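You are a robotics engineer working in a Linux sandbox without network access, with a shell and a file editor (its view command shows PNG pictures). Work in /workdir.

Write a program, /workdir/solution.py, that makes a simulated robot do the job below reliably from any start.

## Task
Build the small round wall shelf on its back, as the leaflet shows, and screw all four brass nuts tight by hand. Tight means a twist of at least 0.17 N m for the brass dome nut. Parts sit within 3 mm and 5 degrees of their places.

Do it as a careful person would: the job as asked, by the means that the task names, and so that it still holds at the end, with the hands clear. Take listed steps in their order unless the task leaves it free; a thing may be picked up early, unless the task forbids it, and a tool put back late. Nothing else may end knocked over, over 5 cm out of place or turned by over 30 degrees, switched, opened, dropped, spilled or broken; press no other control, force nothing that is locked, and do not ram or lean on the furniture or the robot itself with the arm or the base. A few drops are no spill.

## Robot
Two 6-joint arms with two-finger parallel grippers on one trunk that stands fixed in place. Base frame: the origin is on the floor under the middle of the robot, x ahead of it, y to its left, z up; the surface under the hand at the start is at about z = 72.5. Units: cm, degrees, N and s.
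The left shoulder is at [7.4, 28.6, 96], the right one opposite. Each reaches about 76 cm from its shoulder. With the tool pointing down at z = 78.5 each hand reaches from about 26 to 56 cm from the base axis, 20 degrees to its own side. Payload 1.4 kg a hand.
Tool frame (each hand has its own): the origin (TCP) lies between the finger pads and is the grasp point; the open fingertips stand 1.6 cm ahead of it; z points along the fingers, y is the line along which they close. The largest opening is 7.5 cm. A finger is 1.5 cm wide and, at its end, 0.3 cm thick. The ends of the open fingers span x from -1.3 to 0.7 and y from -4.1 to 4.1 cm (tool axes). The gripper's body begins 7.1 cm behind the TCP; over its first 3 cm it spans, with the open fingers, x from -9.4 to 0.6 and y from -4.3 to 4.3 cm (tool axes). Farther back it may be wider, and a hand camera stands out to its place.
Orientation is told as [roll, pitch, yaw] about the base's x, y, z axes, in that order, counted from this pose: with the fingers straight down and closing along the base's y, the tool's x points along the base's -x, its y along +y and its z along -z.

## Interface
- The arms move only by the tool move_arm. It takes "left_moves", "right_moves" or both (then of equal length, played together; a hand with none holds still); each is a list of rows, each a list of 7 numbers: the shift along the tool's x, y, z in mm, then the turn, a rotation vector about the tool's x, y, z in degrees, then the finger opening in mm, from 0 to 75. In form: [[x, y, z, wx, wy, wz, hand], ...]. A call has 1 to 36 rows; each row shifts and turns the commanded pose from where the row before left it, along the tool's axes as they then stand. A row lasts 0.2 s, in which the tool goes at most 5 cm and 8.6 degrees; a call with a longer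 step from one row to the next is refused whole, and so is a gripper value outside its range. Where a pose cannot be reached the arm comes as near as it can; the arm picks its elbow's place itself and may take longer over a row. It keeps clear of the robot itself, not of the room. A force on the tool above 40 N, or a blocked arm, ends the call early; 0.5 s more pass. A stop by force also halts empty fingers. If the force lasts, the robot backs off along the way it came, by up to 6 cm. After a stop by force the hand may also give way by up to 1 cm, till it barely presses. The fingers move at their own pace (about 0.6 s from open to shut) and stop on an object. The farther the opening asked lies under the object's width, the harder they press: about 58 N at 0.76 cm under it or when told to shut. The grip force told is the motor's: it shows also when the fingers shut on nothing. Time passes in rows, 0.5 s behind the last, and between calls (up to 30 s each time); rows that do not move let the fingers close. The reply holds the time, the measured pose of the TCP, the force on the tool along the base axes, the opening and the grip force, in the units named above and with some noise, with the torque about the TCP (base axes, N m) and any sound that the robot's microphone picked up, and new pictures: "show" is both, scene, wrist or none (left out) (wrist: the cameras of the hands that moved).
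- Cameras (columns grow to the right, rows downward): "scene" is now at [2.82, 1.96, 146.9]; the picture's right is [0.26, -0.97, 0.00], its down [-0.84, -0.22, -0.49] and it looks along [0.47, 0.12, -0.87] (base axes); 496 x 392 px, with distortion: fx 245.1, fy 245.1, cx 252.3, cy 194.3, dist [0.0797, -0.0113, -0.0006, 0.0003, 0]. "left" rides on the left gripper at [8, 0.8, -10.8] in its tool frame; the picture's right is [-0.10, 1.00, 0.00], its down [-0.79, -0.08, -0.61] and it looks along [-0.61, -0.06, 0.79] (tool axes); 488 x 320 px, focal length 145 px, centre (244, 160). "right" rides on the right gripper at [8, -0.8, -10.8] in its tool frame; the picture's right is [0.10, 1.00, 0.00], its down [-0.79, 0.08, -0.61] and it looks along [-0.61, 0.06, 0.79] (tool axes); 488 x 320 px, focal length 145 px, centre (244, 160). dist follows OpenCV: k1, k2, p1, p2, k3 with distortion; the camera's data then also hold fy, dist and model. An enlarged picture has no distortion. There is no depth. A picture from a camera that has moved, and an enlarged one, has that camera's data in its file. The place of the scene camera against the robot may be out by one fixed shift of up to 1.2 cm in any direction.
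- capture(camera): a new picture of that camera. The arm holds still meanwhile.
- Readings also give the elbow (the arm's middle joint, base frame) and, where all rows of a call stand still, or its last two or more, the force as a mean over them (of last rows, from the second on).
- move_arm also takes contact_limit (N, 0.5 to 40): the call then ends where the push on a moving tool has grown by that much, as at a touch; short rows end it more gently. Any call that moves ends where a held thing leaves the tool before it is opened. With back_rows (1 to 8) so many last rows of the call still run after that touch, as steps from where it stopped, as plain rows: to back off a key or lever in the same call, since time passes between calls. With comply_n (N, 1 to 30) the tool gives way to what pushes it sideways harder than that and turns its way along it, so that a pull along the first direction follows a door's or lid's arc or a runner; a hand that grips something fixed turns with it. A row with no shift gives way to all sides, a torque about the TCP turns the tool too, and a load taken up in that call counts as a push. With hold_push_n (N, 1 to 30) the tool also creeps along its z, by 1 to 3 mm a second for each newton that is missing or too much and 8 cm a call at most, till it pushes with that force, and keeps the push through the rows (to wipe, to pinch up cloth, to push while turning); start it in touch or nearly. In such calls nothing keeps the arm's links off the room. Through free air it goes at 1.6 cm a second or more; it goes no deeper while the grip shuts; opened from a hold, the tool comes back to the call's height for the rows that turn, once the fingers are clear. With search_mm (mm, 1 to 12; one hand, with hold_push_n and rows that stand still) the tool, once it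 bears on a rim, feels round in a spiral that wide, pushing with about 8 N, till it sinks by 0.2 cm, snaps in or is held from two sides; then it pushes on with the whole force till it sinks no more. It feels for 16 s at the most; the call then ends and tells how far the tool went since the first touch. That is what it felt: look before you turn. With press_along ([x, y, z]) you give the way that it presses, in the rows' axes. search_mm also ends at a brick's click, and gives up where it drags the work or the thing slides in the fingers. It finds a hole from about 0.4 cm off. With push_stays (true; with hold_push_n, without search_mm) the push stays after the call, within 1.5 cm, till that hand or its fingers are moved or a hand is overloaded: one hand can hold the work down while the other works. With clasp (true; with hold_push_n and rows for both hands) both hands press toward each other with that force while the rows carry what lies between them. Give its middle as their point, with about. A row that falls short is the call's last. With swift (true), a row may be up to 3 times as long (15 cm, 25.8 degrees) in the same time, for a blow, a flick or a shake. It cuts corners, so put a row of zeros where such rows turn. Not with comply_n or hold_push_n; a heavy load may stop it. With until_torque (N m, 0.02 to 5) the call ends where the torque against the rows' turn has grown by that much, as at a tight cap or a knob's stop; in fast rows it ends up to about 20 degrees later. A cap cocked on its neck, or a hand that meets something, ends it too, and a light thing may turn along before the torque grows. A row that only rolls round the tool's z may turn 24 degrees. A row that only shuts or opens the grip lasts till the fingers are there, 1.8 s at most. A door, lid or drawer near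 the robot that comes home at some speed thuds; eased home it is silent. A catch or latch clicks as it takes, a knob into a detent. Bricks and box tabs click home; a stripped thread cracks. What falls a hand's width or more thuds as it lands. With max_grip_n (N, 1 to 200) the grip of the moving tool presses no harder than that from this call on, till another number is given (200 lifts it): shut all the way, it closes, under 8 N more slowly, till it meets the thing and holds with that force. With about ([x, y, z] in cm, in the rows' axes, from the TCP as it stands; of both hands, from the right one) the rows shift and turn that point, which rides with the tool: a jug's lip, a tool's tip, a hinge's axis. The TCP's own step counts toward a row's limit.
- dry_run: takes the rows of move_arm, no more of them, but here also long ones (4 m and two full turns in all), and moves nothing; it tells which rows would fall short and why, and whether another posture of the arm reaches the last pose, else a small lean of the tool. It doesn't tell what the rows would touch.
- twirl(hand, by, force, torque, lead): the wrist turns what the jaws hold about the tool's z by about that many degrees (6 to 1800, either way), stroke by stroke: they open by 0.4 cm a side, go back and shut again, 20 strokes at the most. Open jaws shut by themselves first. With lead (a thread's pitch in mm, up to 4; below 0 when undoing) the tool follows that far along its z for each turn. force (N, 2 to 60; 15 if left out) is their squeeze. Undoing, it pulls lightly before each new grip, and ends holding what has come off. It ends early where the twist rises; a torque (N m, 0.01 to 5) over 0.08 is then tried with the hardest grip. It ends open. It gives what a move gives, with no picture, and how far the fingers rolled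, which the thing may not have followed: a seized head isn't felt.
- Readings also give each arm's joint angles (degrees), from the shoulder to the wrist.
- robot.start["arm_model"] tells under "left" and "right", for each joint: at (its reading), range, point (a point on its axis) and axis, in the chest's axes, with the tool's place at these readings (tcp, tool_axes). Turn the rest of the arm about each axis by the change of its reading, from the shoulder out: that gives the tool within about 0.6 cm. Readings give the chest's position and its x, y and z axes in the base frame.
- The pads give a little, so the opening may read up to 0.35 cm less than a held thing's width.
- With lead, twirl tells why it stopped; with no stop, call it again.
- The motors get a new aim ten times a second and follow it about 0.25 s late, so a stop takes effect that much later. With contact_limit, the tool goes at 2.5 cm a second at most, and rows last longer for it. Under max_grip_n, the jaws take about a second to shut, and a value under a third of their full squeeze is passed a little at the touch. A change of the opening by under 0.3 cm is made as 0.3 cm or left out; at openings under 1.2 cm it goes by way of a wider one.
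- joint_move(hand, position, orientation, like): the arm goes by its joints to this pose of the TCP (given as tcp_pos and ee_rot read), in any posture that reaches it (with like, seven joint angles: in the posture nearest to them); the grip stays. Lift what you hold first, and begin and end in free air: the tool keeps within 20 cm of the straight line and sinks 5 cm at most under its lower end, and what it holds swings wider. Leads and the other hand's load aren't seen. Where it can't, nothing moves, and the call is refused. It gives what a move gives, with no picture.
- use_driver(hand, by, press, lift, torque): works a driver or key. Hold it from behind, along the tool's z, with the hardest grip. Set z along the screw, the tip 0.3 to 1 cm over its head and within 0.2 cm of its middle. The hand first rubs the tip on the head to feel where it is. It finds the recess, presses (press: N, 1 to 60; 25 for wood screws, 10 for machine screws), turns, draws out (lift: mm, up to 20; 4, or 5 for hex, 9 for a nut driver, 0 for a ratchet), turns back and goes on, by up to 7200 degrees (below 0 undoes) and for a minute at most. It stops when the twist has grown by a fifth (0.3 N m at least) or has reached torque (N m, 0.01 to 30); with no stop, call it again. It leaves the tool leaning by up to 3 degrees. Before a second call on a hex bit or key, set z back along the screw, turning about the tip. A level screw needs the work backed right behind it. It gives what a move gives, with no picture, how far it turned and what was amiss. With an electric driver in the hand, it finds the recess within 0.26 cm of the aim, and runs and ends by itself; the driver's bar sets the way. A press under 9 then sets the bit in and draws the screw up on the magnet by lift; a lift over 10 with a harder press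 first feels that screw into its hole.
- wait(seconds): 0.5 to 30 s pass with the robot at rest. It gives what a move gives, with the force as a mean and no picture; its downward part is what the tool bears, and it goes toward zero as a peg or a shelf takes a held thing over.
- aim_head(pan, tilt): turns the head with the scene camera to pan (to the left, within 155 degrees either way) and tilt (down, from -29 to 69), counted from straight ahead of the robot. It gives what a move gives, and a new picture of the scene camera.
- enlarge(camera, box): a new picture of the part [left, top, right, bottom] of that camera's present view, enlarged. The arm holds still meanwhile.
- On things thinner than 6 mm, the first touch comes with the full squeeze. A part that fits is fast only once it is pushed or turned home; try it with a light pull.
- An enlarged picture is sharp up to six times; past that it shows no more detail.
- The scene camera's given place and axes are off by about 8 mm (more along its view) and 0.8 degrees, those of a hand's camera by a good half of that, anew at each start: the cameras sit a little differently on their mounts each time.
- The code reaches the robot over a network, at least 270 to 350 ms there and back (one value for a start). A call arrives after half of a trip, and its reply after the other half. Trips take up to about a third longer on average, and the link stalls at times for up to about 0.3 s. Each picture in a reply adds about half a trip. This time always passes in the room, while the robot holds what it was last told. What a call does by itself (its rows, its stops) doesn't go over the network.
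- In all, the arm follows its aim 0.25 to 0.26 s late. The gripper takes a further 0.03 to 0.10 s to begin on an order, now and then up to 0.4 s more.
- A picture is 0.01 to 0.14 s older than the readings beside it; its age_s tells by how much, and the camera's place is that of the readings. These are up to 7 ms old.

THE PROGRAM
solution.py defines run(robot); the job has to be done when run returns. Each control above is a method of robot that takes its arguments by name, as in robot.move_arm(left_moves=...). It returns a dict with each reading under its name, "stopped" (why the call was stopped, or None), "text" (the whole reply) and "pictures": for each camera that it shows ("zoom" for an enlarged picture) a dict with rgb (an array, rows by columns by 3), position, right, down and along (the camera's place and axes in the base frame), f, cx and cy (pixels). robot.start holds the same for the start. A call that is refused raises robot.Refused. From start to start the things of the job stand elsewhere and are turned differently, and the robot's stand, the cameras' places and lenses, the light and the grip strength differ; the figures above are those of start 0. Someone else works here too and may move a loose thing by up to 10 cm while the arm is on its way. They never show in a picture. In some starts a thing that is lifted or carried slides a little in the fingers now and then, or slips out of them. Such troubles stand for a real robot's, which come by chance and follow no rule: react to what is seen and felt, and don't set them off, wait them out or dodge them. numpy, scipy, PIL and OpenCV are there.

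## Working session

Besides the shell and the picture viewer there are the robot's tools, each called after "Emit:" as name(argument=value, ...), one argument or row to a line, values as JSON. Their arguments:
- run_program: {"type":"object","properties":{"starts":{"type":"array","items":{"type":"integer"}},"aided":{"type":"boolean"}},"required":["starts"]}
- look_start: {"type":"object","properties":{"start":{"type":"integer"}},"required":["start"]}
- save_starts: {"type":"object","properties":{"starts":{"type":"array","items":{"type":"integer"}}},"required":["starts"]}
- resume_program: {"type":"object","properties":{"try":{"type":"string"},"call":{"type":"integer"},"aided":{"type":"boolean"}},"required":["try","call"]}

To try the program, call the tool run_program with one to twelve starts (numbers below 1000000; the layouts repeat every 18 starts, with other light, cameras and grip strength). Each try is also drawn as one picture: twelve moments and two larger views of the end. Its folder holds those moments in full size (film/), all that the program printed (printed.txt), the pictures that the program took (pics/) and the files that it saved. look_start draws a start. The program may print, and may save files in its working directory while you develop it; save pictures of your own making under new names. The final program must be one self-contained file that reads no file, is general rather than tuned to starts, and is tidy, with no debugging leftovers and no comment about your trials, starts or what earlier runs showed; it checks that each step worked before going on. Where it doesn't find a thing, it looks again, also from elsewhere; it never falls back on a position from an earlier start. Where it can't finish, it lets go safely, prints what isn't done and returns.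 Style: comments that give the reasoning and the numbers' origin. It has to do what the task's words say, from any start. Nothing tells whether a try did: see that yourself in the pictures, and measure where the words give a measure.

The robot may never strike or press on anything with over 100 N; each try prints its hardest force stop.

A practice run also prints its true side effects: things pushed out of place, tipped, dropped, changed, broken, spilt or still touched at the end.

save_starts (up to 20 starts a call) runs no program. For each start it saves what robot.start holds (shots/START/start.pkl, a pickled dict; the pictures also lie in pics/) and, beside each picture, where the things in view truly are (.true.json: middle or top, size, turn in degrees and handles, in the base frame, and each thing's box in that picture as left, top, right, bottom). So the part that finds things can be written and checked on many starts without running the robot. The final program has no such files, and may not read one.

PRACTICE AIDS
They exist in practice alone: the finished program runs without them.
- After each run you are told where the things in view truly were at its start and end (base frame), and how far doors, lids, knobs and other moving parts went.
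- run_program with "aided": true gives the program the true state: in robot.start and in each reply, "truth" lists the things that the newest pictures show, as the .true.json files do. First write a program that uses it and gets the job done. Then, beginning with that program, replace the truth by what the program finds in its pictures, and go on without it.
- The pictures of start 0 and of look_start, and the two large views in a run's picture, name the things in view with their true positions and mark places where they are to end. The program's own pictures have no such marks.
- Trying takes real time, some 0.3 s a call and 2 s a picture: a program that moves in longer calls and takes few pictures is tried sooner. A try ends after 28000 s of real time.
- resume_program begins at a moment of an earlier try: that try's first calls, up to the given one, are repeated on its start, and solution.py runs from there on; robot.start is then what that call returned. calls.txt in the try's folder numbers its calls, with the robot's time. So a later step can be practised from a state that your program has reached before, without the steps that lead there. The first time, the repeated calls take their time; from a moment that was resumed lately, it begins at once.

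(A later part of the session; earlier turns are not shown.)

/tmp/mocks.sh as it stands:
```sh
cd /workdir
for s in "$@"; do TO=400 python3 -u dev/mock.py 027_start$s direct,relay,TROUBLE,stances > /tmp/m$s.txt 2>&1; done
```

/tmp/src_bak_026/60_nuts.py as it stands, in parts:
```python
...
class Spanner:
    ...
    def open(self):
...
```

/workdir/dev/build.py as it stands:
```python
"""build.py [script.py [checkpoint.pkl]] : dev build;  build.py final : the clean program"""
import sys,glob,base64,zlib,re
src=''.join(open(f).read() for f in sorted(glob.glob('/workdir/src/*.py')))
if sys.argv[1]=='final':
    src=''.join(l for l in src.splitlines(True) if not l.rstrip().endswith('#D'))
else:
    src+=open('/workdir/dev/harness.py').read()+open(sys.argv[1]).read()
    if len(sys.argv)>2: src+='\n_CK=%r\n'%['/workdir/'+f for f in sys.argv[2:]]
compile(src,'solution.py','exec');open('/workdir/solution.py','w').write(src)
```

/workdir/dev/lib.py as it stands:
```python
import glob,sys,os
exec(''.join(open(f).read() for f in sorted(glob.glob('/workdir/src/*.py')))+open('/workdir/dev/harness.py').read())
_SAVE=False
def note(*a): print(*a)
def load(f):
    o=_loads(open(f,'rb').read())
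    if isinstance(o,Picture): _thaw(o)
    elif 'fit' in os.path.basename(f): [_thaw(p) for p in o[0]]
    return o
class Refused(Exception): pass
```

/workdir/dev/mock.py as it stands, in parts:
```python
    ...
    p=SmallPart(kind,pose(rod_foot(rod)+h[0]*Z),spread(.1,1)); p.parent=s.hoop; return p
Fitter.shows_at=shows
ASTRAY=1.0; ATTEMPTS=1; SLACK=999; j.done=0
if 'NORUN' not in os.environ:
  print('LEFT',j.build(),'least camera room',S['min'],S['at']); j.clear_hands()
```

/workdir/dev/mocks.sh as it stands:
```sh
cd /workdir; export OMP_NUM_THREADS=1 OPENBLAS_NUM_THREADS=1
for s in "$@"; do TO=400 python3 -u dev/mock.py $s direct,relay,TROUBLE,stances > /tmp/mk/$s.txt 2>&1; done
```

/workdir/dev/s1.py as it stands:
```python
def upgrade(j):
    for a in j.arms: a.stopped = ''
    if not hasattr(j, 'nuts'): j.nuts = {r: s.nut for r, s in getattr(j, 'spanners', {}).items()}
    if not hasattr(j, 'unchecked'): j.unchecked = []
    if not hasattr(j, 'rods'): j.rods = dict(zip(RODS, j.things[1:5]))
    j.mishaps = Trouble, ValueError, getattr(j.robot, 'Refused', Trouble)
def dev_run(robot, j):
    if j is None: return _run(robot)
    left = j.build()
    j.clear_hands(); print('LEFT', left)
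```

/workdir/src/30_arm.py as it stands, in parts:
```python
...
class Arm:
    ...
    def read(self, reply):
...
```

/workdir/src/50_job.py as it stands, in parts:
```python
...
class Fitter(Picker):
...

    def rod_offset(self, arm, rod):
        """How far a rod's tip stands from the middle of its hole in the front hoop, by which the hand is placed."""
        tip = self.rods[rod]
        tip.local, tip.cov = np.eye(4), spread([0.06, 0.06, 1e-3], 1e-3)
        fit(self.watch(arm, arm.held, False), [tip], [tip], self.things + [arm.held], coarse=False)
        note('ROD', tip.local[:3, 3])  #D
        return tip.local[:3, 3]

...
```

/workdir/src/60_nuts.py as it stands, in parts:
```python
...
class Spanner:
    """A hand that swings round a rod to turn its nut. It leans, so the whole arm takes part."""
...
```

```bash
cd /workdir; cat src/40_cell.py
```

```text
# ---------------------------------------------------------------- knowing where things are

BOARD_Z = TABLE_Z + BOARD_THICK
HEAD_PANS, HEAD_TILT = (6, 14, -2), 56              # each takes in all of the table that the arms can reach
WORK_CENTRE, WORK_HALF = (44, 10), (27, 55)         # that part of the table
PARKED = np.array([-57.7, 19, 82, 77, 90, -17])     # either arm, out to its side and out of the head's view
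SEEN = 0.55                                         # share of a thing's edges that shows it is there
SURELY_SEEN = {"spacer": SEEN, "nut": 0.68}         # the hoops are brass too, so a nut has to show more


def outline_points(*bodies):
    return np.concatenate([apply(body.T, body.shape.edges[::5, 0]) for body in bodies])


def block_points(T, half_x, half_y, height):
    return apply(T, [[x, y, z] for x in (-half_x, half_x) for y in (-half_y, half_y) for z in (0, height)])


class Cell:
    """The robot, its cameras and the things on the table."""

    def __init__(self, robot):
        self.robot = robot
        self.left, self.right = self.arms = Arm(robot, "left"), Arm(robot, "right")
        self.things = []    # what is known exactly enough to fit pictures to
        self.loose = []     # the small parts that still lie about
        self.failures = []  # places where a small part was not to be had

    def add(self, shape, T, cov=None, parent=None):
        self.things.append(Frame(T, cov, parent, shape))
        return self.things[-1]

    def photo(self, arm=None, points=None, margin=2.0):
        """A picture by an arm's camera, or the head's, enlarged to these points."""
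        view, camera = (self.head_view, self.head) if arm is None else (arm.view, arm.camera)
        box = [0, 0, *view["rgb"].shape[1::-1]] if points is None else view_box(view, camera.T, points, margin)
        data = self.robot.enlarge(camera="scene" if arm is None else arm.side, box=box)["pictures"]["zoom"]
        blockers = [solid for other in self.arms if other is not arm for solid in other.solids()]
        if arm is None:
            blockers.append(PLATE)
        else:
            blockers += [arm.plate(arm.q), *(placed(solid, arm.tool.T) for solid in gripper_solids(arm.width))]
        return Picture(data, camera, blockers)

    def look(self, arm, pictures, loose=(), coarse=True, widenings=2):
        """Fits the hand's pose, and the `loose` frames, to pictures; returns whether all of them showed.

        If they do not, the search is widened; a fit that still fails is undone.
        """
        bodies = self.things + [frame for frame in loose if frame not in self.things]
        telling = [body for body in bodies if body is not self.board]     # its dark edges are often lost
        free = [arm.tool, *loose]
        before = [(frame.local, frame.cov) for frame in free]
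        for wider, slack in ((1, 0), (3, 0.15), (8, 0.4))[:widenings + 1]:
            for frame, (local, cov) in zip(free, before):
                frame.local, frame.cov = local, cov * wider
                if frame.parent is arm.tool:
                    frame.cov = frame.cov + spread([slack, 0.1 * slack, slack], [2 * slack, 15 * slack, 2 * slack])
                elif frame.parent is None and frame is not arm.tool:
                    frame.cov = frame.cov + sliding(slack, 4 * slack)
            result = fit(pictures, bodies, free, self.things, coarse or wider > 1)
            groups = [telling] + [[body for body in bodies if body.rides_on(frame)] for frame in loose]
            if all(support(result, group) > SEEN for group in groups):
                arm.doubt(wider)
                arm.learn()
                return True
        for frame, (local, cov) in zip(free, before):
            frame.local, frame.cov = local, cov
        return False

    # ---- the first look round

    def calibrate_camera(self, arm):
        """Finds how the hand's camera sits, from the outline of the fingers at two openings."""
        pictures, fingers = [], []
        for opening in (7.0, 2.0):
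            arm.set_opening(opening, 4)
            fingers.append(Frame(np.eye(4), parent=arm.tool, shape=fingers_shape(arm.width)))
            pictures.append(self.photo(arm, outline_points(fingers[-1]), 1.0))
            pictures[-1].blockers, pictures[-1].only = [], fingers[-1]
        return support(fit(pictures, fingers, [arm.camera]), fingers) > SEEN

    def find_hoops(self, wide):
        """Both hoops, the one with the rods first, each with its picture."""
        ring = Shape([round_edge(HOOP_THICK * Z, radius, (0, 1), (0, 1)) for radius in (RING_INNER, RING_OUTER)])
        found = []
        for T in search_level(wide, ring, BOARD_Z, WORK_CENTRE, WORK_HALF, [0], 2):
            picture = self.photo(points=block_points(T, 16, 16, 8), margin=1)
            T, = search_level(picture, hoop_shape(False), BOARD_Z, T[:2, 3], (1.5, 1.5), range(-180, 180, 4))
            hoop = Frame(T, shape=hoop_shape(False))
            rods = [Frame(np.eye(4), parent=hoop, shape=rod_shape(rod)) for rod in RODS]
            for bodies, cov in (([hoop], spread([0.8, 0.6, 1.5], [0.7, 0.7, 2])), ([hoop, *rods], spread(0.3, 0.5))):
                hoop.cov = cov
                result = fit([picture], bodies, [hoop])
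            if result[hoop][0] < SEEN:
                raise Trouble("the two hoops were not found")
            found.append((support(result, rods), hoop.T, picture))
        return [item[1:] for item in sorted(found, key=lambda item: -item[0])]

    def find_plank(self, bar, picture, centre, half, yaws):
        """The best fit of one plank standing on edge, clear of the things already known."""
        known = [solid for thing in self.things for solid in thing.solids() if not thing.rides_on(self.board)]
        found = []
        for T in search_level(picture, plank_shape(bar), BOARD_Z, centre, half, yaws, 5):
            plank = Frame(T, spread([0.6, 0.6, 0.02], [0.4, 0.1, 3]), shape=plank_shape(bar))
            if clearance(outline_points(plank), known) > 1:
                found.append((fit([picture], [plank], [plank], self.things)[plank][0], plank))
        return max(found, key=lambda item: item[0], default=(0, None))

    def survey(self, pan):
        """Finds the big parts and the board, and from them the head camera's true place."""
        self.things = []
        self.head_view = self.robot.aim_head(pan=pan, tilt=HEAD_TILT)["pictures"]["scene"]
        self.head = Frame(camera_pose(self.head_view))
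        wide = self.photo()
        (back, back_picture), (front, front_picture) = self.find_hoops(wide)

        # The back hoop lies on the level board: that takes out the camera's errors of height and tilt.
        level = upright([*back[:2, 3], BOARD_Z], heading(back))
        correction = level @ inverse(back)
        self.head.local = correction @ self.head.local
        self.hoop = self.add(hoop_shape(False), level)
        self.rods = {rod: self.add(rod_shape(rod), np.eye(4), parent=self.hoop) for rod in RODS}
        front = correction @ front
        self.front = self.add(hoop_shape(True), upright([*front[:2, 3], BOARD_Z + FRONT_HOOP_REST], heading(front)),
                              spread([0.6, 0.6, 0.3], [0.3, 0.3, 1]))
        fit([front_picture], [self.front], [self.front])

        # The board runs through both hoops; the planks stand on it beyond the back hoop.
        along = unit((self.front.T - level)[:2, 3])
        yaw = np.arctan2(-along[0], along[1]) / DEG
        centre = level[:2, 3] - 27 * along
        picture = self.photo(points=block_points(upright([*centre, BOARD_Z], yaw), 17, 13, 8), margin=1)
        pictures = [back_picture, front_picture, picture]
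        self.board = self.add(board_shape(), upright([*(level[:2, 3] + BOARD_OFFSET * along), BOARD_Z], yaw))
        self.add(blocks_shape(), np.eye(4), parent=self.board)
        self.planks = []
        for bar in (0, 1):
            share, plank = self.find_plank(bar, picture, centre, (12, 16), yaw + 90 + np.arange(-24, 25, 6))
            if share < SEEN:
                raise Trouble("a plank was not found")
            self.things.append(plank)
            self.planks.append(plank)
        # Where each big part belongs on the back hoop.
        self.seats = {plank: pose([x, 0, PLANK_SEAT]) for plank, x in zip(self.planks, BAR_X)}
        self.seats[self.front] = pose(FRONT_SEAT * Z)

        free = [self.hoop, self.front, self.board, *self.planks]
        for frame in free:
            frame.cov = sliding(0.1, 0.3)
        self.head.cov = spread(0.3, 0.3)
        for frame in (self.front, *self.planks):
            frame.cov = spread([0.1, 0.1, 0.03], [0.2, 0.1, 0.3])
        fit(pictures, self.things, [self.head, *free], coarse=False)

    def find_again(self):
        """With both arms parked: finds each big part where it was, on its seat, nearby, or anywhere round there."""
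        for thing in (self.hoop, self.front, *self.planks):
            if thing.parent is not None:
                continue
            riders = [body for body in self.things if body.rides_on(thing)]
            others = [body for body in self.things if body not in riders]
            centre, yaw, found = thing.T[:2, 3], heading(thing.T), []
            picture = self.photo(points=block_points(pose([*centre, BOARD_Z]), 30, 30, 5), margin=0)
            floors = (BOARD_Z, BOARD_Z + FRONT_HOOP_REST) if thing is self.front else (BOARD_Z,)
            likely = [thing.T] + ([] if thing is self.hoop else [self.hoop.T @ self.seats[thing]])
            searched = (T for reach, swing in ((12, 48), (20, 180)) for z in floors for T in search_level(
                picture, thing.shape, z, centre, (reach, reach), yaw + np.arange(-swing, swing, 4), 3))
            for T in itertools.chain(likely, searched):
                thing.local = T
                thing.cov = spread([0.4, 0.4, 0.3], [1.5, 1.5, 2]) if thing is self.front else sliding(0.4, 2)
                found.append((support(fit([picture], riders, [thing], others), riders), thing.local))
                if found[-1][0] > 0.75:
                    break
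            share, thing.local = max(found, key=lambda item: item[0])
            note('AGAIN %.2f' % share, thing.T[:3, 3], heading(thing.T), 'was', centre, yaw)  #D
            if share < SEEN:
                raise Trouble("a big part is not to be found")
            thing.cov = sliding(0.2, 0.5)
            fit([self.photo(points=outline_points(*riders), margin=1)], riders, [thing], others)

    def calibrate_arm(self, arm):
        """Finds the arm's errors, which may be 4 cm and 6 degrees, from wide views high above the hoop."""
        side, found = np.sign(arm.pivots[0, 1]), 0
        for x, y, swing, lean in ((-6, 17, -20, 15), (-3, 11, 15, 35), (-8, 12, 0, 5), (-4, 20, -35, 30)):
            point = apply(self.hoop.T, [x, side * y, 22 - 2 * found])
            posture = arm.solve(pose(point, hand_axes(arm.bearing(point)[0] + side * swing, lean)))
            if posture is not None:
                self.travel(arm, posture)
                found += self.look(arm, [self.photo(arm)])
            if found == 2:
                return
        if not found:
            raise Trouble(f"the {arm.side} hand's camera does not show the hoops")

    # ---- the small parts that lie about

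    def off_board(self, point):
        """How far a point lies beyond the board's edge; below zero, how far inside it."""
        return (abs(apply(inverse(self.board.T), point)[:2]) - BOARD_HALF).max()

    def floor_at(self, point):
        return TABLE_Z if self.off_board(point) > 0 else BOARD_Z

    def note_loose(self, picture, near=None):
        """Brings the list of loose parts up to date with a picture, or with its part within 9 cm of a point."""
        def counts(point):
            return near is None or np.linalg.norm((point - near)[:2]) < 9

        def in_plain_view(part):
            points = block_points(pose(part.centre - 0.4 * Z), 1.3, 1.3, 0.8)
            return counts(part.centre) and picture.covers(points).all() and not picture.hides(points, things).any()

        things, found = [thing for thing in self.things if thing is not self.board], []
        for merit, kind, point in colour_spots(picture, self.board.T, things):
            floor = self.floor_at(point)
            point = picture.on_level(picture.project(point), floor + 0.8)
            if counts(point):
                found.append(SmallPart(kind, pose([*point[:2], floor]), merit=merit))
        self.loose = found + [old for old in self.loose if not in_plain_view(old)
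                              and all(np.linalg.norm(old.centre - new.centre) > 1.5 for new in found)]
        note('loose', *['%s%.2f(%.1f,%.1f)' % (p.kind[0], p.merit, *p.centre[:2]) for p in self.loose if self.off_board(p.centre) < 3])  #D

    def identify(self, picture, guess):
        """How the part lies that shows at a guess: standing, on its side or aslant. None if it is no part."""
        def tried(R, height, cov, handicap):
            centre = picture.on_level(picture.project(guess.centre + 0.3 * Z), guess.T[2, 3] + height + 0.15)
            part = SmallPart(guess.kind, pose(centre - 0.15 * Z - guess.height / 2 * R[:, 2], R), cov)
            share, count = fit([picture], [part], [part], self.things + others)[part]
            apart = clearance(part.centre[None], solids) > 0.4      # the blocks are coloured much like brass
            return (share - handicap if count > 20 and apart else 0), part

        others = [part for part in self.loose if part is not guess]
        solids = [solid for thing in self.things if thing is not self.board for solid in thing.solids()]
        results = [tried(np.eye(3), guess.height / 2, spread([0.3, 0.3, 0.05], [0.5, 0.5, 1]), 0)]
        if results[0][0] < 0.78:
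            for yaw in range(0, 180 if guess.kind == "spacer" else 360, 30):
                for tilt, cov in ((90, spread([0.3, 0.3, 0.05], [1, 1, 12])), (35, spread(0.35, 12))):
                    results.append(tried(turn(Z * yaw * DEG) @ turn(Y * tilt * DEG), guess.radius, cov, 0.05))
        share, part = max(results, key=lambda result: result[0])
        note('identify', guess.kind, '%.2f tilt %.0f' % (share, part.tilt()), part.centre, part.T[:3, 2])  #D
        return part if share > SURELY_SEEN[guess.kind] else None

    # ---- getting about

    def beyond_board(self):
        """Where other things stand: low ones behind the board, and the leaflet behind those."""
        return [placed(box_solid([BOARD_HALF[0] + gap, -90, -1], [90, 90, height]), self.board.T)
                for gap, height in ((4, 8), (11, 35))]

    def whole_shelf(self, height):
        """A post round the whole shelf; a post's solid lies a little inside its radius."""
        return placed(post_solid(np.zeros(3), 1.08 * RING_OUTER, height), self.hoop.T)

    def big_obstacles(self, arm):
        """What a travelling hand keeps clear of, in bulk."""
        solids = [PLATE, box_solid([-200, -200, 0], [200, 200, BOARD_Z + 2.7]), *self.beyond_board(),
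                  self.whole_shelf(ROD_TOP + 0.8)]
        return solids + [plank.solids()[0] for plank in self.planks if plank is not arm.held]

    def near_obstacles(self, but):
        """What a hand at work keeps clear of; rods are thickened so that they cannot slip between its points."""
        solids = [placed(post_solid(rod_foot(rod), 0.8, ROD_TOP + 0.2), self.hoop.T) for rod in RODS]
        if self.front.parent is self.hoop:
            solids.append(self.whole_shelf(NUT_SEAT))
        return solids + [solid for thing in self.things + self.loose for solid in thing.solids()
                         if thing is not but and thing is not self.board]

    def route(self, arm, goal, guard_room):
        """Postures up, across and down to a goal, on the lowest way that leaves 2 cm of room."""
        solids, points = self.big_obstacles(arm), arm.points(max(arm.opening, arm.width))
        routes = []
        for height in (0, *(BOARD_Z + np.array([6, 12.5, 17, 20, 24]))):
            up, down = arm.rise(arm.q, height), arm.rise(goal, height)[::-1]
            across, checked = ([arm.unfolded(q, guard_room) for q in arm.ramp(up[-1], down[0], speed)]
                               for speed in (4.0, 2.0))
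            room = min(clearance(apply(arm.predict(q), points), solids) for q in checked)
            routes.append((room, up[1:] + across + down))
            if room > 2:
                break
        note('travel', arm.side, goal, 'room %.1f' % max(r[0] for r in routes))  #D
        return max(routes, key=lambda route: route[0])[1]

    def travel(self, arm, goal):
        """Goes to a posture, over the top of what is in the way, once the other arm is out of it."""
        if goal is None:
            raise Trouble(f"a place is out of the {arm.side} arm's reach")
        for other in self.arms:
            if goal is not PARKED and (other is not arm or (arm.adrift and arm.held is None)):
                self.park(other)
        # Where the robot stops short of its own body or at a joint's end, a wider way is tried from there.
        for more in (0, 2, 4):
            if arm.follow(self.route(arm, goal, GUARD_ROOM + more)):
                return
            if arm.stopped:
                break
            arm.jump(np.clip(arm.resting(arm.q), arm.limits[:, 0] + 5, arm.limits[:, 1] - 5))
        raise Trouble(f"the {arm.side} arm was stopped on its way")

    def park(self, arm):
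        if abs(arm.q - PARKED).max() > 5:
            self.travel(arm, PARKED)
        if arm.adrift:
            arm.jump(PARKED)
```

```bash
cd /workdir; python3 - <<'E'
s=open('dev/mock.py').read()
if 'rod_offset' not in s:
    s=s.replace("Fitter.shows_at=shows\n","Fitter.shows_at=shows\nFitter.rod_offset=lambda s,a,r:np.zeros(3)\n_st=Spanner.start_thread\ndef st(s):\n    _st(s); s.arm.held=s.arm.load=None; return True\nSpanner.start_thread=st\n")
    open('dev/mock.py','w').write(s)
E
mkdir -p /tmp/mk; (sh dev/mocks.sh 2 16 34 22 &  sh dev/mocks.sh 6 4 29 35; wait); tail -n 4 /tmp/mk/*.txt; grep -l TROUBLE /tmp/mk/*.txt
```

```text
==> /tmp/mk/15.txt <==
   stances right (1, 1) {15: (25, 63, 120), 20: (18, 63, 120), 25: (17, 63, 150), 30: (19, 63, 150), 35: (22, 63, 150), 40: (24, 63, 150), 45: (27, 63, 150)}
the last check of the nuts: they keep giving
   TROUBLE the last check of the nuts Trouble('they keep giving') 
LEFT ['the last check of the nuts'] least camera room 1.0130327070905167 ('left', array([72.24, 76.57, 44.96, 15.17, 90.  , -0.01]), array([ 22.5 , -19.06,  76.37]))

==> /tmp/mk/16.txt <==
   stances right (1, -1) {5: (20, 57, 180), 10: (17, 57, 180), 15: (14, 57, 180), 20: (12, 57, 180), 25: (14, 57, 180), 30: (17, 57, 180), 35: (20, 57, 180), 40: (22, 57, 180), 45: (27, 57, 150)}
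   stances right (0, -1) {10: (29, 44, 180), 15: (17, 44, 150), 20: (14, 44, 150), 25: (17, 44, 150), 30: (19, 44, 150), 35: (22, 44, 150), 40: (24, 44, 150), 45: (27, 44, 150)}
the last check of the nuts 68s
LEFT [] least camera room -0.004868458581380963 ('right', array([ 21.48,  28.81, 128.43,  52.83,  79.45,  18.82]), array([ 16.56, -21.17,  93.72]))

==> /tmp/mk/2.txt <==
   stances right (1, -1) {10: (17, 33, 180), 15: (14, 33, 180), 20: (12, 33, 180), 25: (14, 33, 180), 30: (17, 33, 180), 35: (20, 33, 180), 40: (24, 33, 150), 45: (27, 33, 150)}
   stances right (0, -1) {30: (29, 25, 90), 35: (32, 25, 90), 40: (28, 25, 120), 45: (30, 25, 120)}
the last check of the nuts 90s
LEFT [] least camera room 2.0933076002327233 ('right', array([ 10.38,  25.55, 137.96,   7.56,  92.45,   7.3 ]), array([ 21.5 , -26.62,  82.96]))

==> /tmp/mk/21.txt <==
   stances right (1, -1) {0: (22, 42, 180), 5: (20, 42, 180), 10: (17, 42, 180), 15: (14, 42, 180), 20: (12, 42, 180), 25: (14, 42, 180), 30: (17, 42, 180), 35: (20, 42, 180), 40: (22, 42, 180), 45: (24, 42, 180)}
   stances right (0, -1) {5: (25, 30, 180), 10: (17, 30, 180), 15: (14, 30, 180), 20: (12, 30, 180), 25: (14, 30, 180), 30: (17, 30, 180), 35: (20, 30, 180), 40: (22, 30, 180), 45: (26, 30, 165)}
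the last check of the nuts 77s
LEFT [] least camera room 1.187752271886307 ('right', array([ -2.51,  39.26, 129.06,  31.07,  93.04,  -6.01]), array([ 19.48, -32.86,  85.31]))

==> /tmp/mk/22.txt <==
   stances right (1, -1) {0: (22, 53, 180), 5: (20, 53, 180), 10: (17, 53, 180), 15: (14, 53, 180), 20: (12, 53, 180), 25: (14, 53, 180), 30: (17, 53, 180), 35: (20, 53, 180), 40: (22, 53, 180), 45: (26, 53, 165)}
   stances right (0, -1) {5: (24, 39, 180), 10: (17, 39, 180), 15: (14, 39, 180), 20: (12, 39, 180), 25: (14, 39, 180), 30: (17, 39, 180), 35: (20, 39, 180), 40: (24, 39, 150), 45: (27, 39, 150)}
the last check of the nuts 82s
LEFT [] least camera room 0.2966989998396432 ('right', array([ 19.08,  18.17, 138.13,  40.98,  89.72,   1.78]), array([ 15.49, -27.18,  92.06]))

==> /tmp/mk/29.txt <==
   stances right (1, -1) {0: (22, 41, 180), 5: (20, 41, 180), 10: (17, 41, 180), 15: (14, 41, 180), 20: (12, 41, 180), 25: (14, 41, 180), 30: (17, 41, 180), 35: (20, 41, 180)}
   stances right (0, -1) {0: (26, 27, 180), 5: (20, 27, 180), 10: (17, 27, 180), 15: (14, 27, 180), 20: (12, 27, 180), 25: (14, 27, 180), 30: (17, 27, 180), 35: (20, 27, 180), 40: (22, 27, 180), 45: (26, 27, 165)}
the last check of the nuts 90s
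LEFT [] least camera room 0.8848873912305919 ('right', array([ -7.57,  28.4 , 137.88,  30.35,  88.51,   0.43]), array([ 16.39, -31.84,  87.63]))

==> /tmp/mk/3.txt <==
   stances right (1, -1) {0: (22, 42, 180), 5: (20, 42, 180), 10: (17, 42, 180), 15: (14, 42, 180), 20: (12, 42, 180), 25: (14, 42, 180), 30: (17, 42, 180), 35: (20, 42, 180), 40: (22, 42, 180), 45: (24, 42, 180)}
   stances right (0, -1) {10: (17, 30, 180), 15: (14, 30, 180), 20: (12, 30, 180), 25: (14, 30, 180), 30: (17, 30, 180), 35: (22, 30, 150), 40: (24, 30, 150), 45: (27, 30, 150)}
the last check of the nuts 63s
LEFT [] least camera room 0.8112474902121818 ('right', array([ -1.43,  35.86, 130.6 ,  35.  ,  92.26,  -4.14]), array([ 18.67, -32.1 ,  87.19]))

==> /tmp/mk/34.txt <==
   stances right (1, -1) {5: (20, 57, 180), 10: (17, 57, 180), 15: (14, 57, 180), 20: (12, 57, 180), 25: (14, 57, 180), 30: (17, 57, 180), 35: (20, 57, 180), 40: (22, 57, 180), 45: (27, 57, 150)}
   stances right (0, -1) {10: (19, 44, 180), 15: (14, 44, 180), 20: (13, 44, 165), 25: (17, 44, 150), 30: (19, 44, 150), 35: (22, 44, 150), 40: (24, 44, 150), 45: (27, 44, 150)}
the last check of the nuts 86s
LEFT [] least camera room 0.5360667861848327 ('right', array([ 37.9 ,   3.76, 144.53,  18.15, 102.2 ,  35.71]), array([ 14.73, -16.68,  87.86]))

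==> /tmp/mk/35.txt <==
   stances right (1, -1) {5: (23, 42, 180), 10: (17, 42, 180), 15: (14, 42, 180), 20: (12, 42, 180), 25: (14, 42, 180), 30: (17, 42, 180), 35: (20, 42, 180), 40: (23, 42, 165), 45: (27, 42, 150)}
   stances right (0, -1) {25: (26, 32, 90), 30: (23, 32, 120), 35: (26, 32, 120), 40: (28, 32, 120), 45: (30, 32, 120)}
the last check of the nuts 57s
LEFT [] least camera room 2.5727588844804075 ('right', array([ 32.39,  22.31, 139.66,  -2.57,  90.69,  -1.02]), array([ 22.18, -21.  ,  82.22]))

==> /tmp/mk/39.txt <==
   stances right (1, -1) {0: (22, 42, 180), 5: (20, 42, 180), 10: (17, 42, 180), 15: (14, 42, 180), 20: (12, 42, 180), 25: (14, 42, 180), 30: (17, 42, 180), 35: (20, 42, 180), 40: (22, 42, 180), 45: (27, 42, 165)}
   stances right (0, -1) {10: (17, 30, 180), 15: (14, 30, 180), 20: (12, 30, 180), 25: (14, 30, 180), 30: (17, 30, 180), 35: (21, 30, 165), 40: (24, 30, 150), 45: (27, 30, 150)}
the last check of the nuts 74s
LEFT [] least camera room 0.8144739540674735 ('right', array([-13.26,  23.98, 137.56,  15.82,  90.99,  11.25]), array([ 20.49, -31.7 ,  84.92]))

==> /tmp/mk/4.txt <==
   stances right (1, -1) {0: (22, 53, 180), 5: (20, 53, 180), 10: (17, 53, 180), 15: (14, 53, 180), 20: (12, 53, 180), 25: (14, 53, 180), 30: (17, 53, 180), 35: (20, 53, 180), 40: (22, 53, 180), 45: (27, 53, 150)}
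   stances right (0, -1) {5: (27, 39, 180), 10: (17, 39, 180), 15: (14, 39, 180), 20: (12, 39, 180), 25: (14, 39, 180), 30: (17, 39, 180), 35: (20, 39, 180), 40: (24, 39, 150), 45: (27, 39, 150)}
the last check of the nuts 68s
LEFT [] least camera room 0.8278034748904268 ('left', array([70.2 , 67.25, 57.01, 32.43, 90.  ,  0.01]), array([ 21.61, -10.95,  80.4 ]))

==> /tmp/mk/52.txt <==
   stances right (1, -1) {5: (20, 57, 180), 10: (17, 57, 180), 15: (14, 57, 180), 20: (12, 57, 180), 25: (14, 57, 180), 30: (17, 57, 180), 35: (20, 57, 180), 40: (23, 57, 165), 45: (26, 57, 165)}
   stances right (0, -1) {15: (20, 44, 135), 20: (16, 44, 135), 25: (18, 44, 135), 30: (19, 44, 150), 35: (22, 44, 150), 40: (24, 44, 150), 45: (27, 44, 150)}
the last check of the nuts 73s
LEFT [] least camera room 0.5118550385010394 ('right', array([ 20.65,  32.45, 135.05,  31.72,  84.79,  19.9 ]), array([ 15.67, -22.03,  87.1 ]))

==> /tmp/mk/56.txt <==
   stances right (1, -1) {5: (26, 33, 180), 10: (17, 33, 180), 15: (14, 33, 180), 20: (12, 33, 180), 25: (14, 33, 180), 30: (17, 33, 180), 35: (20, 33, 180), 40: (23, 33, 165), 45: (27, 33, 150)}
   stances right (0, -1) {25: (39, 25, 75), 30: (29, 25, 90), 35: (28, 25, 105), 40: (28, 25, 120), 45: (30, 25, 120)}
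the last check of the nuts 96s
LEFT [] least camera room 1.2752762421864396 ('right', array([ 10.73,  27.59, 139.21,   5.89,  94.02,   8.91]), array([ 20.63, -26.49,  82.11]))

==> /tmp/mk/59.txt <==
   stances right (1, -1) {0: (22, 47, 180), 5: (20, 47, 180), 10: (17, 47, 180), 15: (14, 47, 180), 20: (12, 47, 180), 25: (14, 47, 180), 30: (17, 47, 180), 35: (20, 47, 180), 40: (22, 47, 180), 45: (26, 47, 165)}
   stances right (0, -1) {10: (20, 35, 165), 15: (16, 35, 165), 20: (13, 35, 165), 25: (17, 35, 150), 30: (19, 35, 150), 35: (22, 35, 150), 40: (24, 35, 150), 45: (27, 35, 150)}
the last check of the nuts 61s
LEFT [] least camera room 0.07800768948667525 ('right', array([ -1.87,  21.67, 142.68,   8.74,  89.93,   0.53]), array([ 19.34, -31.14,  83.91]))

==> /tmp/mk/6.txt <==
   stances right (1, -1) {15: (17, 38, 150), 20: (14, 38, 150), 25: (17, 38, 150), 30: (19, 38, 150), 35: (22, 38, 150), 40: (24, 38, 150), 45: (27, 38, 150)}
   stances right (0, -1) {35: (44, 29, 60), 40: (34, 29, 90), 45: (36, 29, 90)}
the last check of the nuts 50s
LEFT [] least camera room 1.6889353405501524 ('right', array([ 22.13,  25.46, 138.4 ,   2.62,  95.33,  14.69]), array([ 21.21, -21.84,  81.96]))

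==> /tmp/mk/61.txt <==
   stances right (1, -1) {0: (22, 53, 180), 5: (20, 53, 180), 10: (17, 53, 180), 15: (14, 53, 180), 20: (12, 53, 180), 25: (14, 53, 180), 30: (17, 53, 180), 35: (20, 53, 180), 40: (22, 53, 180), 45: (26, 53, 165)}
   stances right (0, -1) {10: (17, 39, 180), 15: (14, 39, 180), 20: (12, 39, 180), 25: (14, 39, 180), 30: (17, 39, 180), 35: (21, 39, 165), 40: (23, 39, 165), 45: (27, 39, 150)}
the last check of the nuts 81s
LEFT [] least camera room 1.230663810563648 ('right', array([  3.32,  14.31, 135.76,  43.15,  88.61,   0.98]), array([ 16.82, -29.86,  93.26]))

==> /tmp/mk/62.txt <==
   stances right (1, -1) {0: (22, 42, 180), 5: (20, 42, 180), 10: (17, 42, 180), 15: (14, 42, 180), 20: (12, 42, 180), 25: (14, 42, 180), 30: (17, 42, 180), 35: (20, 42, 180), 40: (22, 42, 180), 45: (27, 42, 150)}
   stances right (0, -1) {10: (27, 30, 165), 15: (17, 30, 150), 20: (14, 30, 150), 25: (17, 30, 150), 30: (19, 30, 150), 35: (22, 30, 150), 40: (24, 30, 150), 45: (27, 30, 150)}
the last check of the nuts 66s
LEFT [] least camera room 2.4551769805841346 ('left', array([ 69.24,  64.17,  56.49,  21.25,  79.35, -10.91]), array([ 25.19, -15.05,  81.95]))

==> /tmp/mk/63.txt <==
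   stances right (1, -1) {0: (26, 37, 180), 5: (20, 37, 180), 10: (17, 37, 180), 15: (14, 37, 180), 20: (12, 37, 180), 25: (14, 37, 180), 30: (17, 37, 180), 35: (20, 37, 180), 40: (22, 37, 180), 45: (26, 37, 165)}
   stances right (0, -1) {20: (18, 27, 120), 25: (20, 27, 120), 30: (23, 27, 120), 35: (22, 27, 150), 40: (24, 27, 150), 45: (27, 27, 150)}
the last check of the nuts 74s
LEFT [] least camera room 1.9823494496451026 ('right', array([ 21.91,  20.98, 141.86,   5.54,  85.92, -13.28]), array([ 21.5 , -27.22,  83.37]))

==> /tmp/mk/64.txt <==
   stances right (1, -1) {0: (22, 53, 180), 5: (20, 53, 180), 10: (17, 53, 180), 15: (14, 53, 180), 20: (12, 53, 180), 25: (14, 53, 180), 30: (17, 53, 180), 35: (20, 53, 180), 40: (22, 53, 180), 45: (27, 53, 150)}
   stances right (0, -1) {10: (17, 39, 180), 15: (14, 39, 180), 20: (12, 39, 180), 25: (14, 39, 180), 30: (19, 39, 150), 35: (22, 39, 150), 40: (24, 39, 150), 45: (27, 39, 150)}
the last check of the nuts 79s
LEFT [] least camera room 1.0154878861588479 ('right', array([ 21.84,  22.91, 142.91,  24.7 ,  93.69, -29.19]), array([ 19.33, -32.2 ,  87.32]))

==> /tmp/mk/65.txt <==
   stances right (1, -1) {0: (22, 41, 180), 5: (20, 41, 180), 10: (17, 41, 180), 15: (14, 41, 180), 20: (12, 41, 180), 25: (14, 41, 180), 30: (17, 41, 180), 35: (24, 41, 180)}
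   stances right (0, -1) {0: (22, 27, 180), 5: (20, 27, 180), 10: (17, 27, 180), 15: (14, 27, 180), 20: (12, 27, 180), 25: (14, 27, 180), 30: (17, 27, 180), 35: (20, 27, 180), 40: (22, 27, 180), 45: (26, 27, 165)}
the last check of the nuts 55s
LEFT [] least camera room 0.3849787751886211 ('right', array([-22.76,   8.69, 148.03,   1.07,  96.19,  12.93]), array([ 20.37, -34.48,  84.87]))

==> /tmp/mk/66.txt <==
   stances right (1, -1) {10: (23, 38, 165), 15: (16, 38, 165), 20: (14, 38, 150), 25: (17, 38, 150), 30: (19, 38, 150), 35: (22, 38, 150), 40: (24, 38, 150), 45: (27, 38, 150)}
   stances right (0, -1) {30: (43, 29, 60), 35: (32, 29, 90), 40: (34, 29, 90), 45: (33, 29, 105)}
the last check of the nuts 72s
LEFT [] least camera room 2.7552168619770576 ('right', array([ -2.42,  25.15, 141.69,  -1.08,  90.2 ,  -1.77]), array([ 22.14, -31.96,  81.32]))

==> /tmp/mk/67.txt <==
   stances right (1, -1) {5: (20, 47, 180), 10: (17, 47, 180), 15: (14, 47, 180), 20: (12, 47, 180), 25: (14, 47, 180), 30: (17, 47, 180), 35: (20, 47, 180), 40: (23, 47, 165), 45: (26, 47, 165)}
   stances right (0, -1) {15: (26, 35, 120), 20: (18, 35, 120), 25: (18, 35, 135), 30: (19, 35, 150), 35: (22, 35, 150), 40: (24, 35, 150), 45: (27, 35, 150)}
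the last check of the nuts 59s
LEFT [] least camera room 0.446063864399715 ('left', array([ 70.56,  67.22,  55.84,  37.06,  83.65, -12.77]), array([ 23.17, -10.25,  81.02]))

==> /tmp/mk/68.txt <==
   stances right (1, -1) {0: (22, 31, 180), 5: (20, 31, 180), 10: (17, 31, 180), 15: (14, 31, 180), 20: (12, 31, 180), 25: (14, 31, 180), 30: (17, 31, 180), 35: (20, 31, 180), 40: (22, 31, 180), 45: (27, 31, 180)}
   stances right (0, -1) {10: (20, 22, 180), 15: (14, 22, 180), 20: (12, 22, 180), 25: (14, 22, 180), 30: (19, 22, 150), 35: (22, 22, 150), 40: (24, 22, 150), 45: (27, 22, 150)}
the last check of the nuts 75s
LEFT [] least camera room 0.41671544574169417 ('right', array([  9.78,  24.42, 143.12,   4.38, 100.16,  30.76]), array([ 20.16, -22.87,  81.8 ]))

==> /tmp/mk/69.txt <==
   stances right (1, -1) {0: (22, 48, 180), 5: (20, 48, 180), 10: (17, 48, 180), 15: (14, 48, 180), 20: (12, 48, 180), 25: (14, 48, 180), 30: (17, 48, 180), 35: (20, 48, 180), 40: (24, 48, 180)}
   stances right (0, -1) {5: (20, 33, 180), 10: (17, 33, 180), 15: (14, 33, 180), 20: (12, 33, 180), 25: (14, 33, 180), 30: (17, 33, 180), 35: (20, 33, 180), 40: (22, 33, 180), 45: (26, 33, 165)}
the last check of the nuts 94s
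LEFT [] least camera room 0.4790298984152308 ('right', array([ -4.55,   7.5 , 158.7 ,  12.04,  99.35,  82.56]), array([ 21.92, -20.13,  84.51]))

==> /tmp/mk/71.txt <==
   stances right (1, -1) {10: (17, 42, 180), 15: (14, 42, 180), 20: (12, 42, 180), 25: (14, 42, 180), 30: (18, 42, 165), 35: (21, 42, 165), 40: (24, 42, 150), 45: (27, 42, 150)}
   stances right (0, -1) {25: (35, 32, 75), 30: (29, 32, 90), 35: (26, 32, 120), 40: (28, 32, 120), 45: (30, 32, 120)}
the last check of the nuts 58s
LEFT [] least camera room 5.398083750032814 ('right', array([ 27.11,  11.41, 133.4 ,  10.08,  90.22,  -1.91]), array([ 25.04, -21.61,  88.06]))
/tmp/mk/15.txt
```

```bash
cd /workdir; ls -la --time-style=full-iso /tmp/mk/15.txt /tmp/mk/16.txt; df -h /workdir | tail -1; du -sh runs; python3 dev/build.py dev/s1.py; wc -l solution.py; python3 -c "
for s in (73,74,78,84,88,80,85,89,75,76,83,87): print(s, s%18, end='; ')"
```

```text
-rw-r--r-- 1 agent agent 6068 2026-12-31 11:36:24.525596921 +0000 /tmp/mk/15.txt
-rw-r--r-- 1 agent agent 4157 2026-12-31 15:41:19.602216735 +0000 /tmp/mk/16.txt
/dev/vda        252G   29G   53G  36% /
28G	runs
2502 solution.py
73 1; 74 2; 78 6; 84 12; 88 16; 80 8; 85 13; 89 17; 75 3; 76 4; 83 11; 87 15; 
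```

```bash
cd /workdir; du -sc runs/031* | tail -1; du -sc runs/030* | tail -1; ls runs | cut -c1-3 | uniq -c | tr '\n' ' '; find runs -path 'runs/0[012]*' \( -name 'fit*.pkl' -o -name 'fit*.jpg' -o -name 'pic*.pkl' \) -delete 2>&1 | tail -2; du -sh runs
```

```text
22979548	total
6988	total
      1 002       1 003       1 004       1 005       1 006       1 007       1 008       1 009       1 010       4 011       3 012       4 013       1 014       1 015       5 016       1 017       1 018       6 019       1 020       1 021       1 022       1 023       1 024       1 025      12 026      12 027       1 028       1 029       1 030      12 031 23G	runs
```

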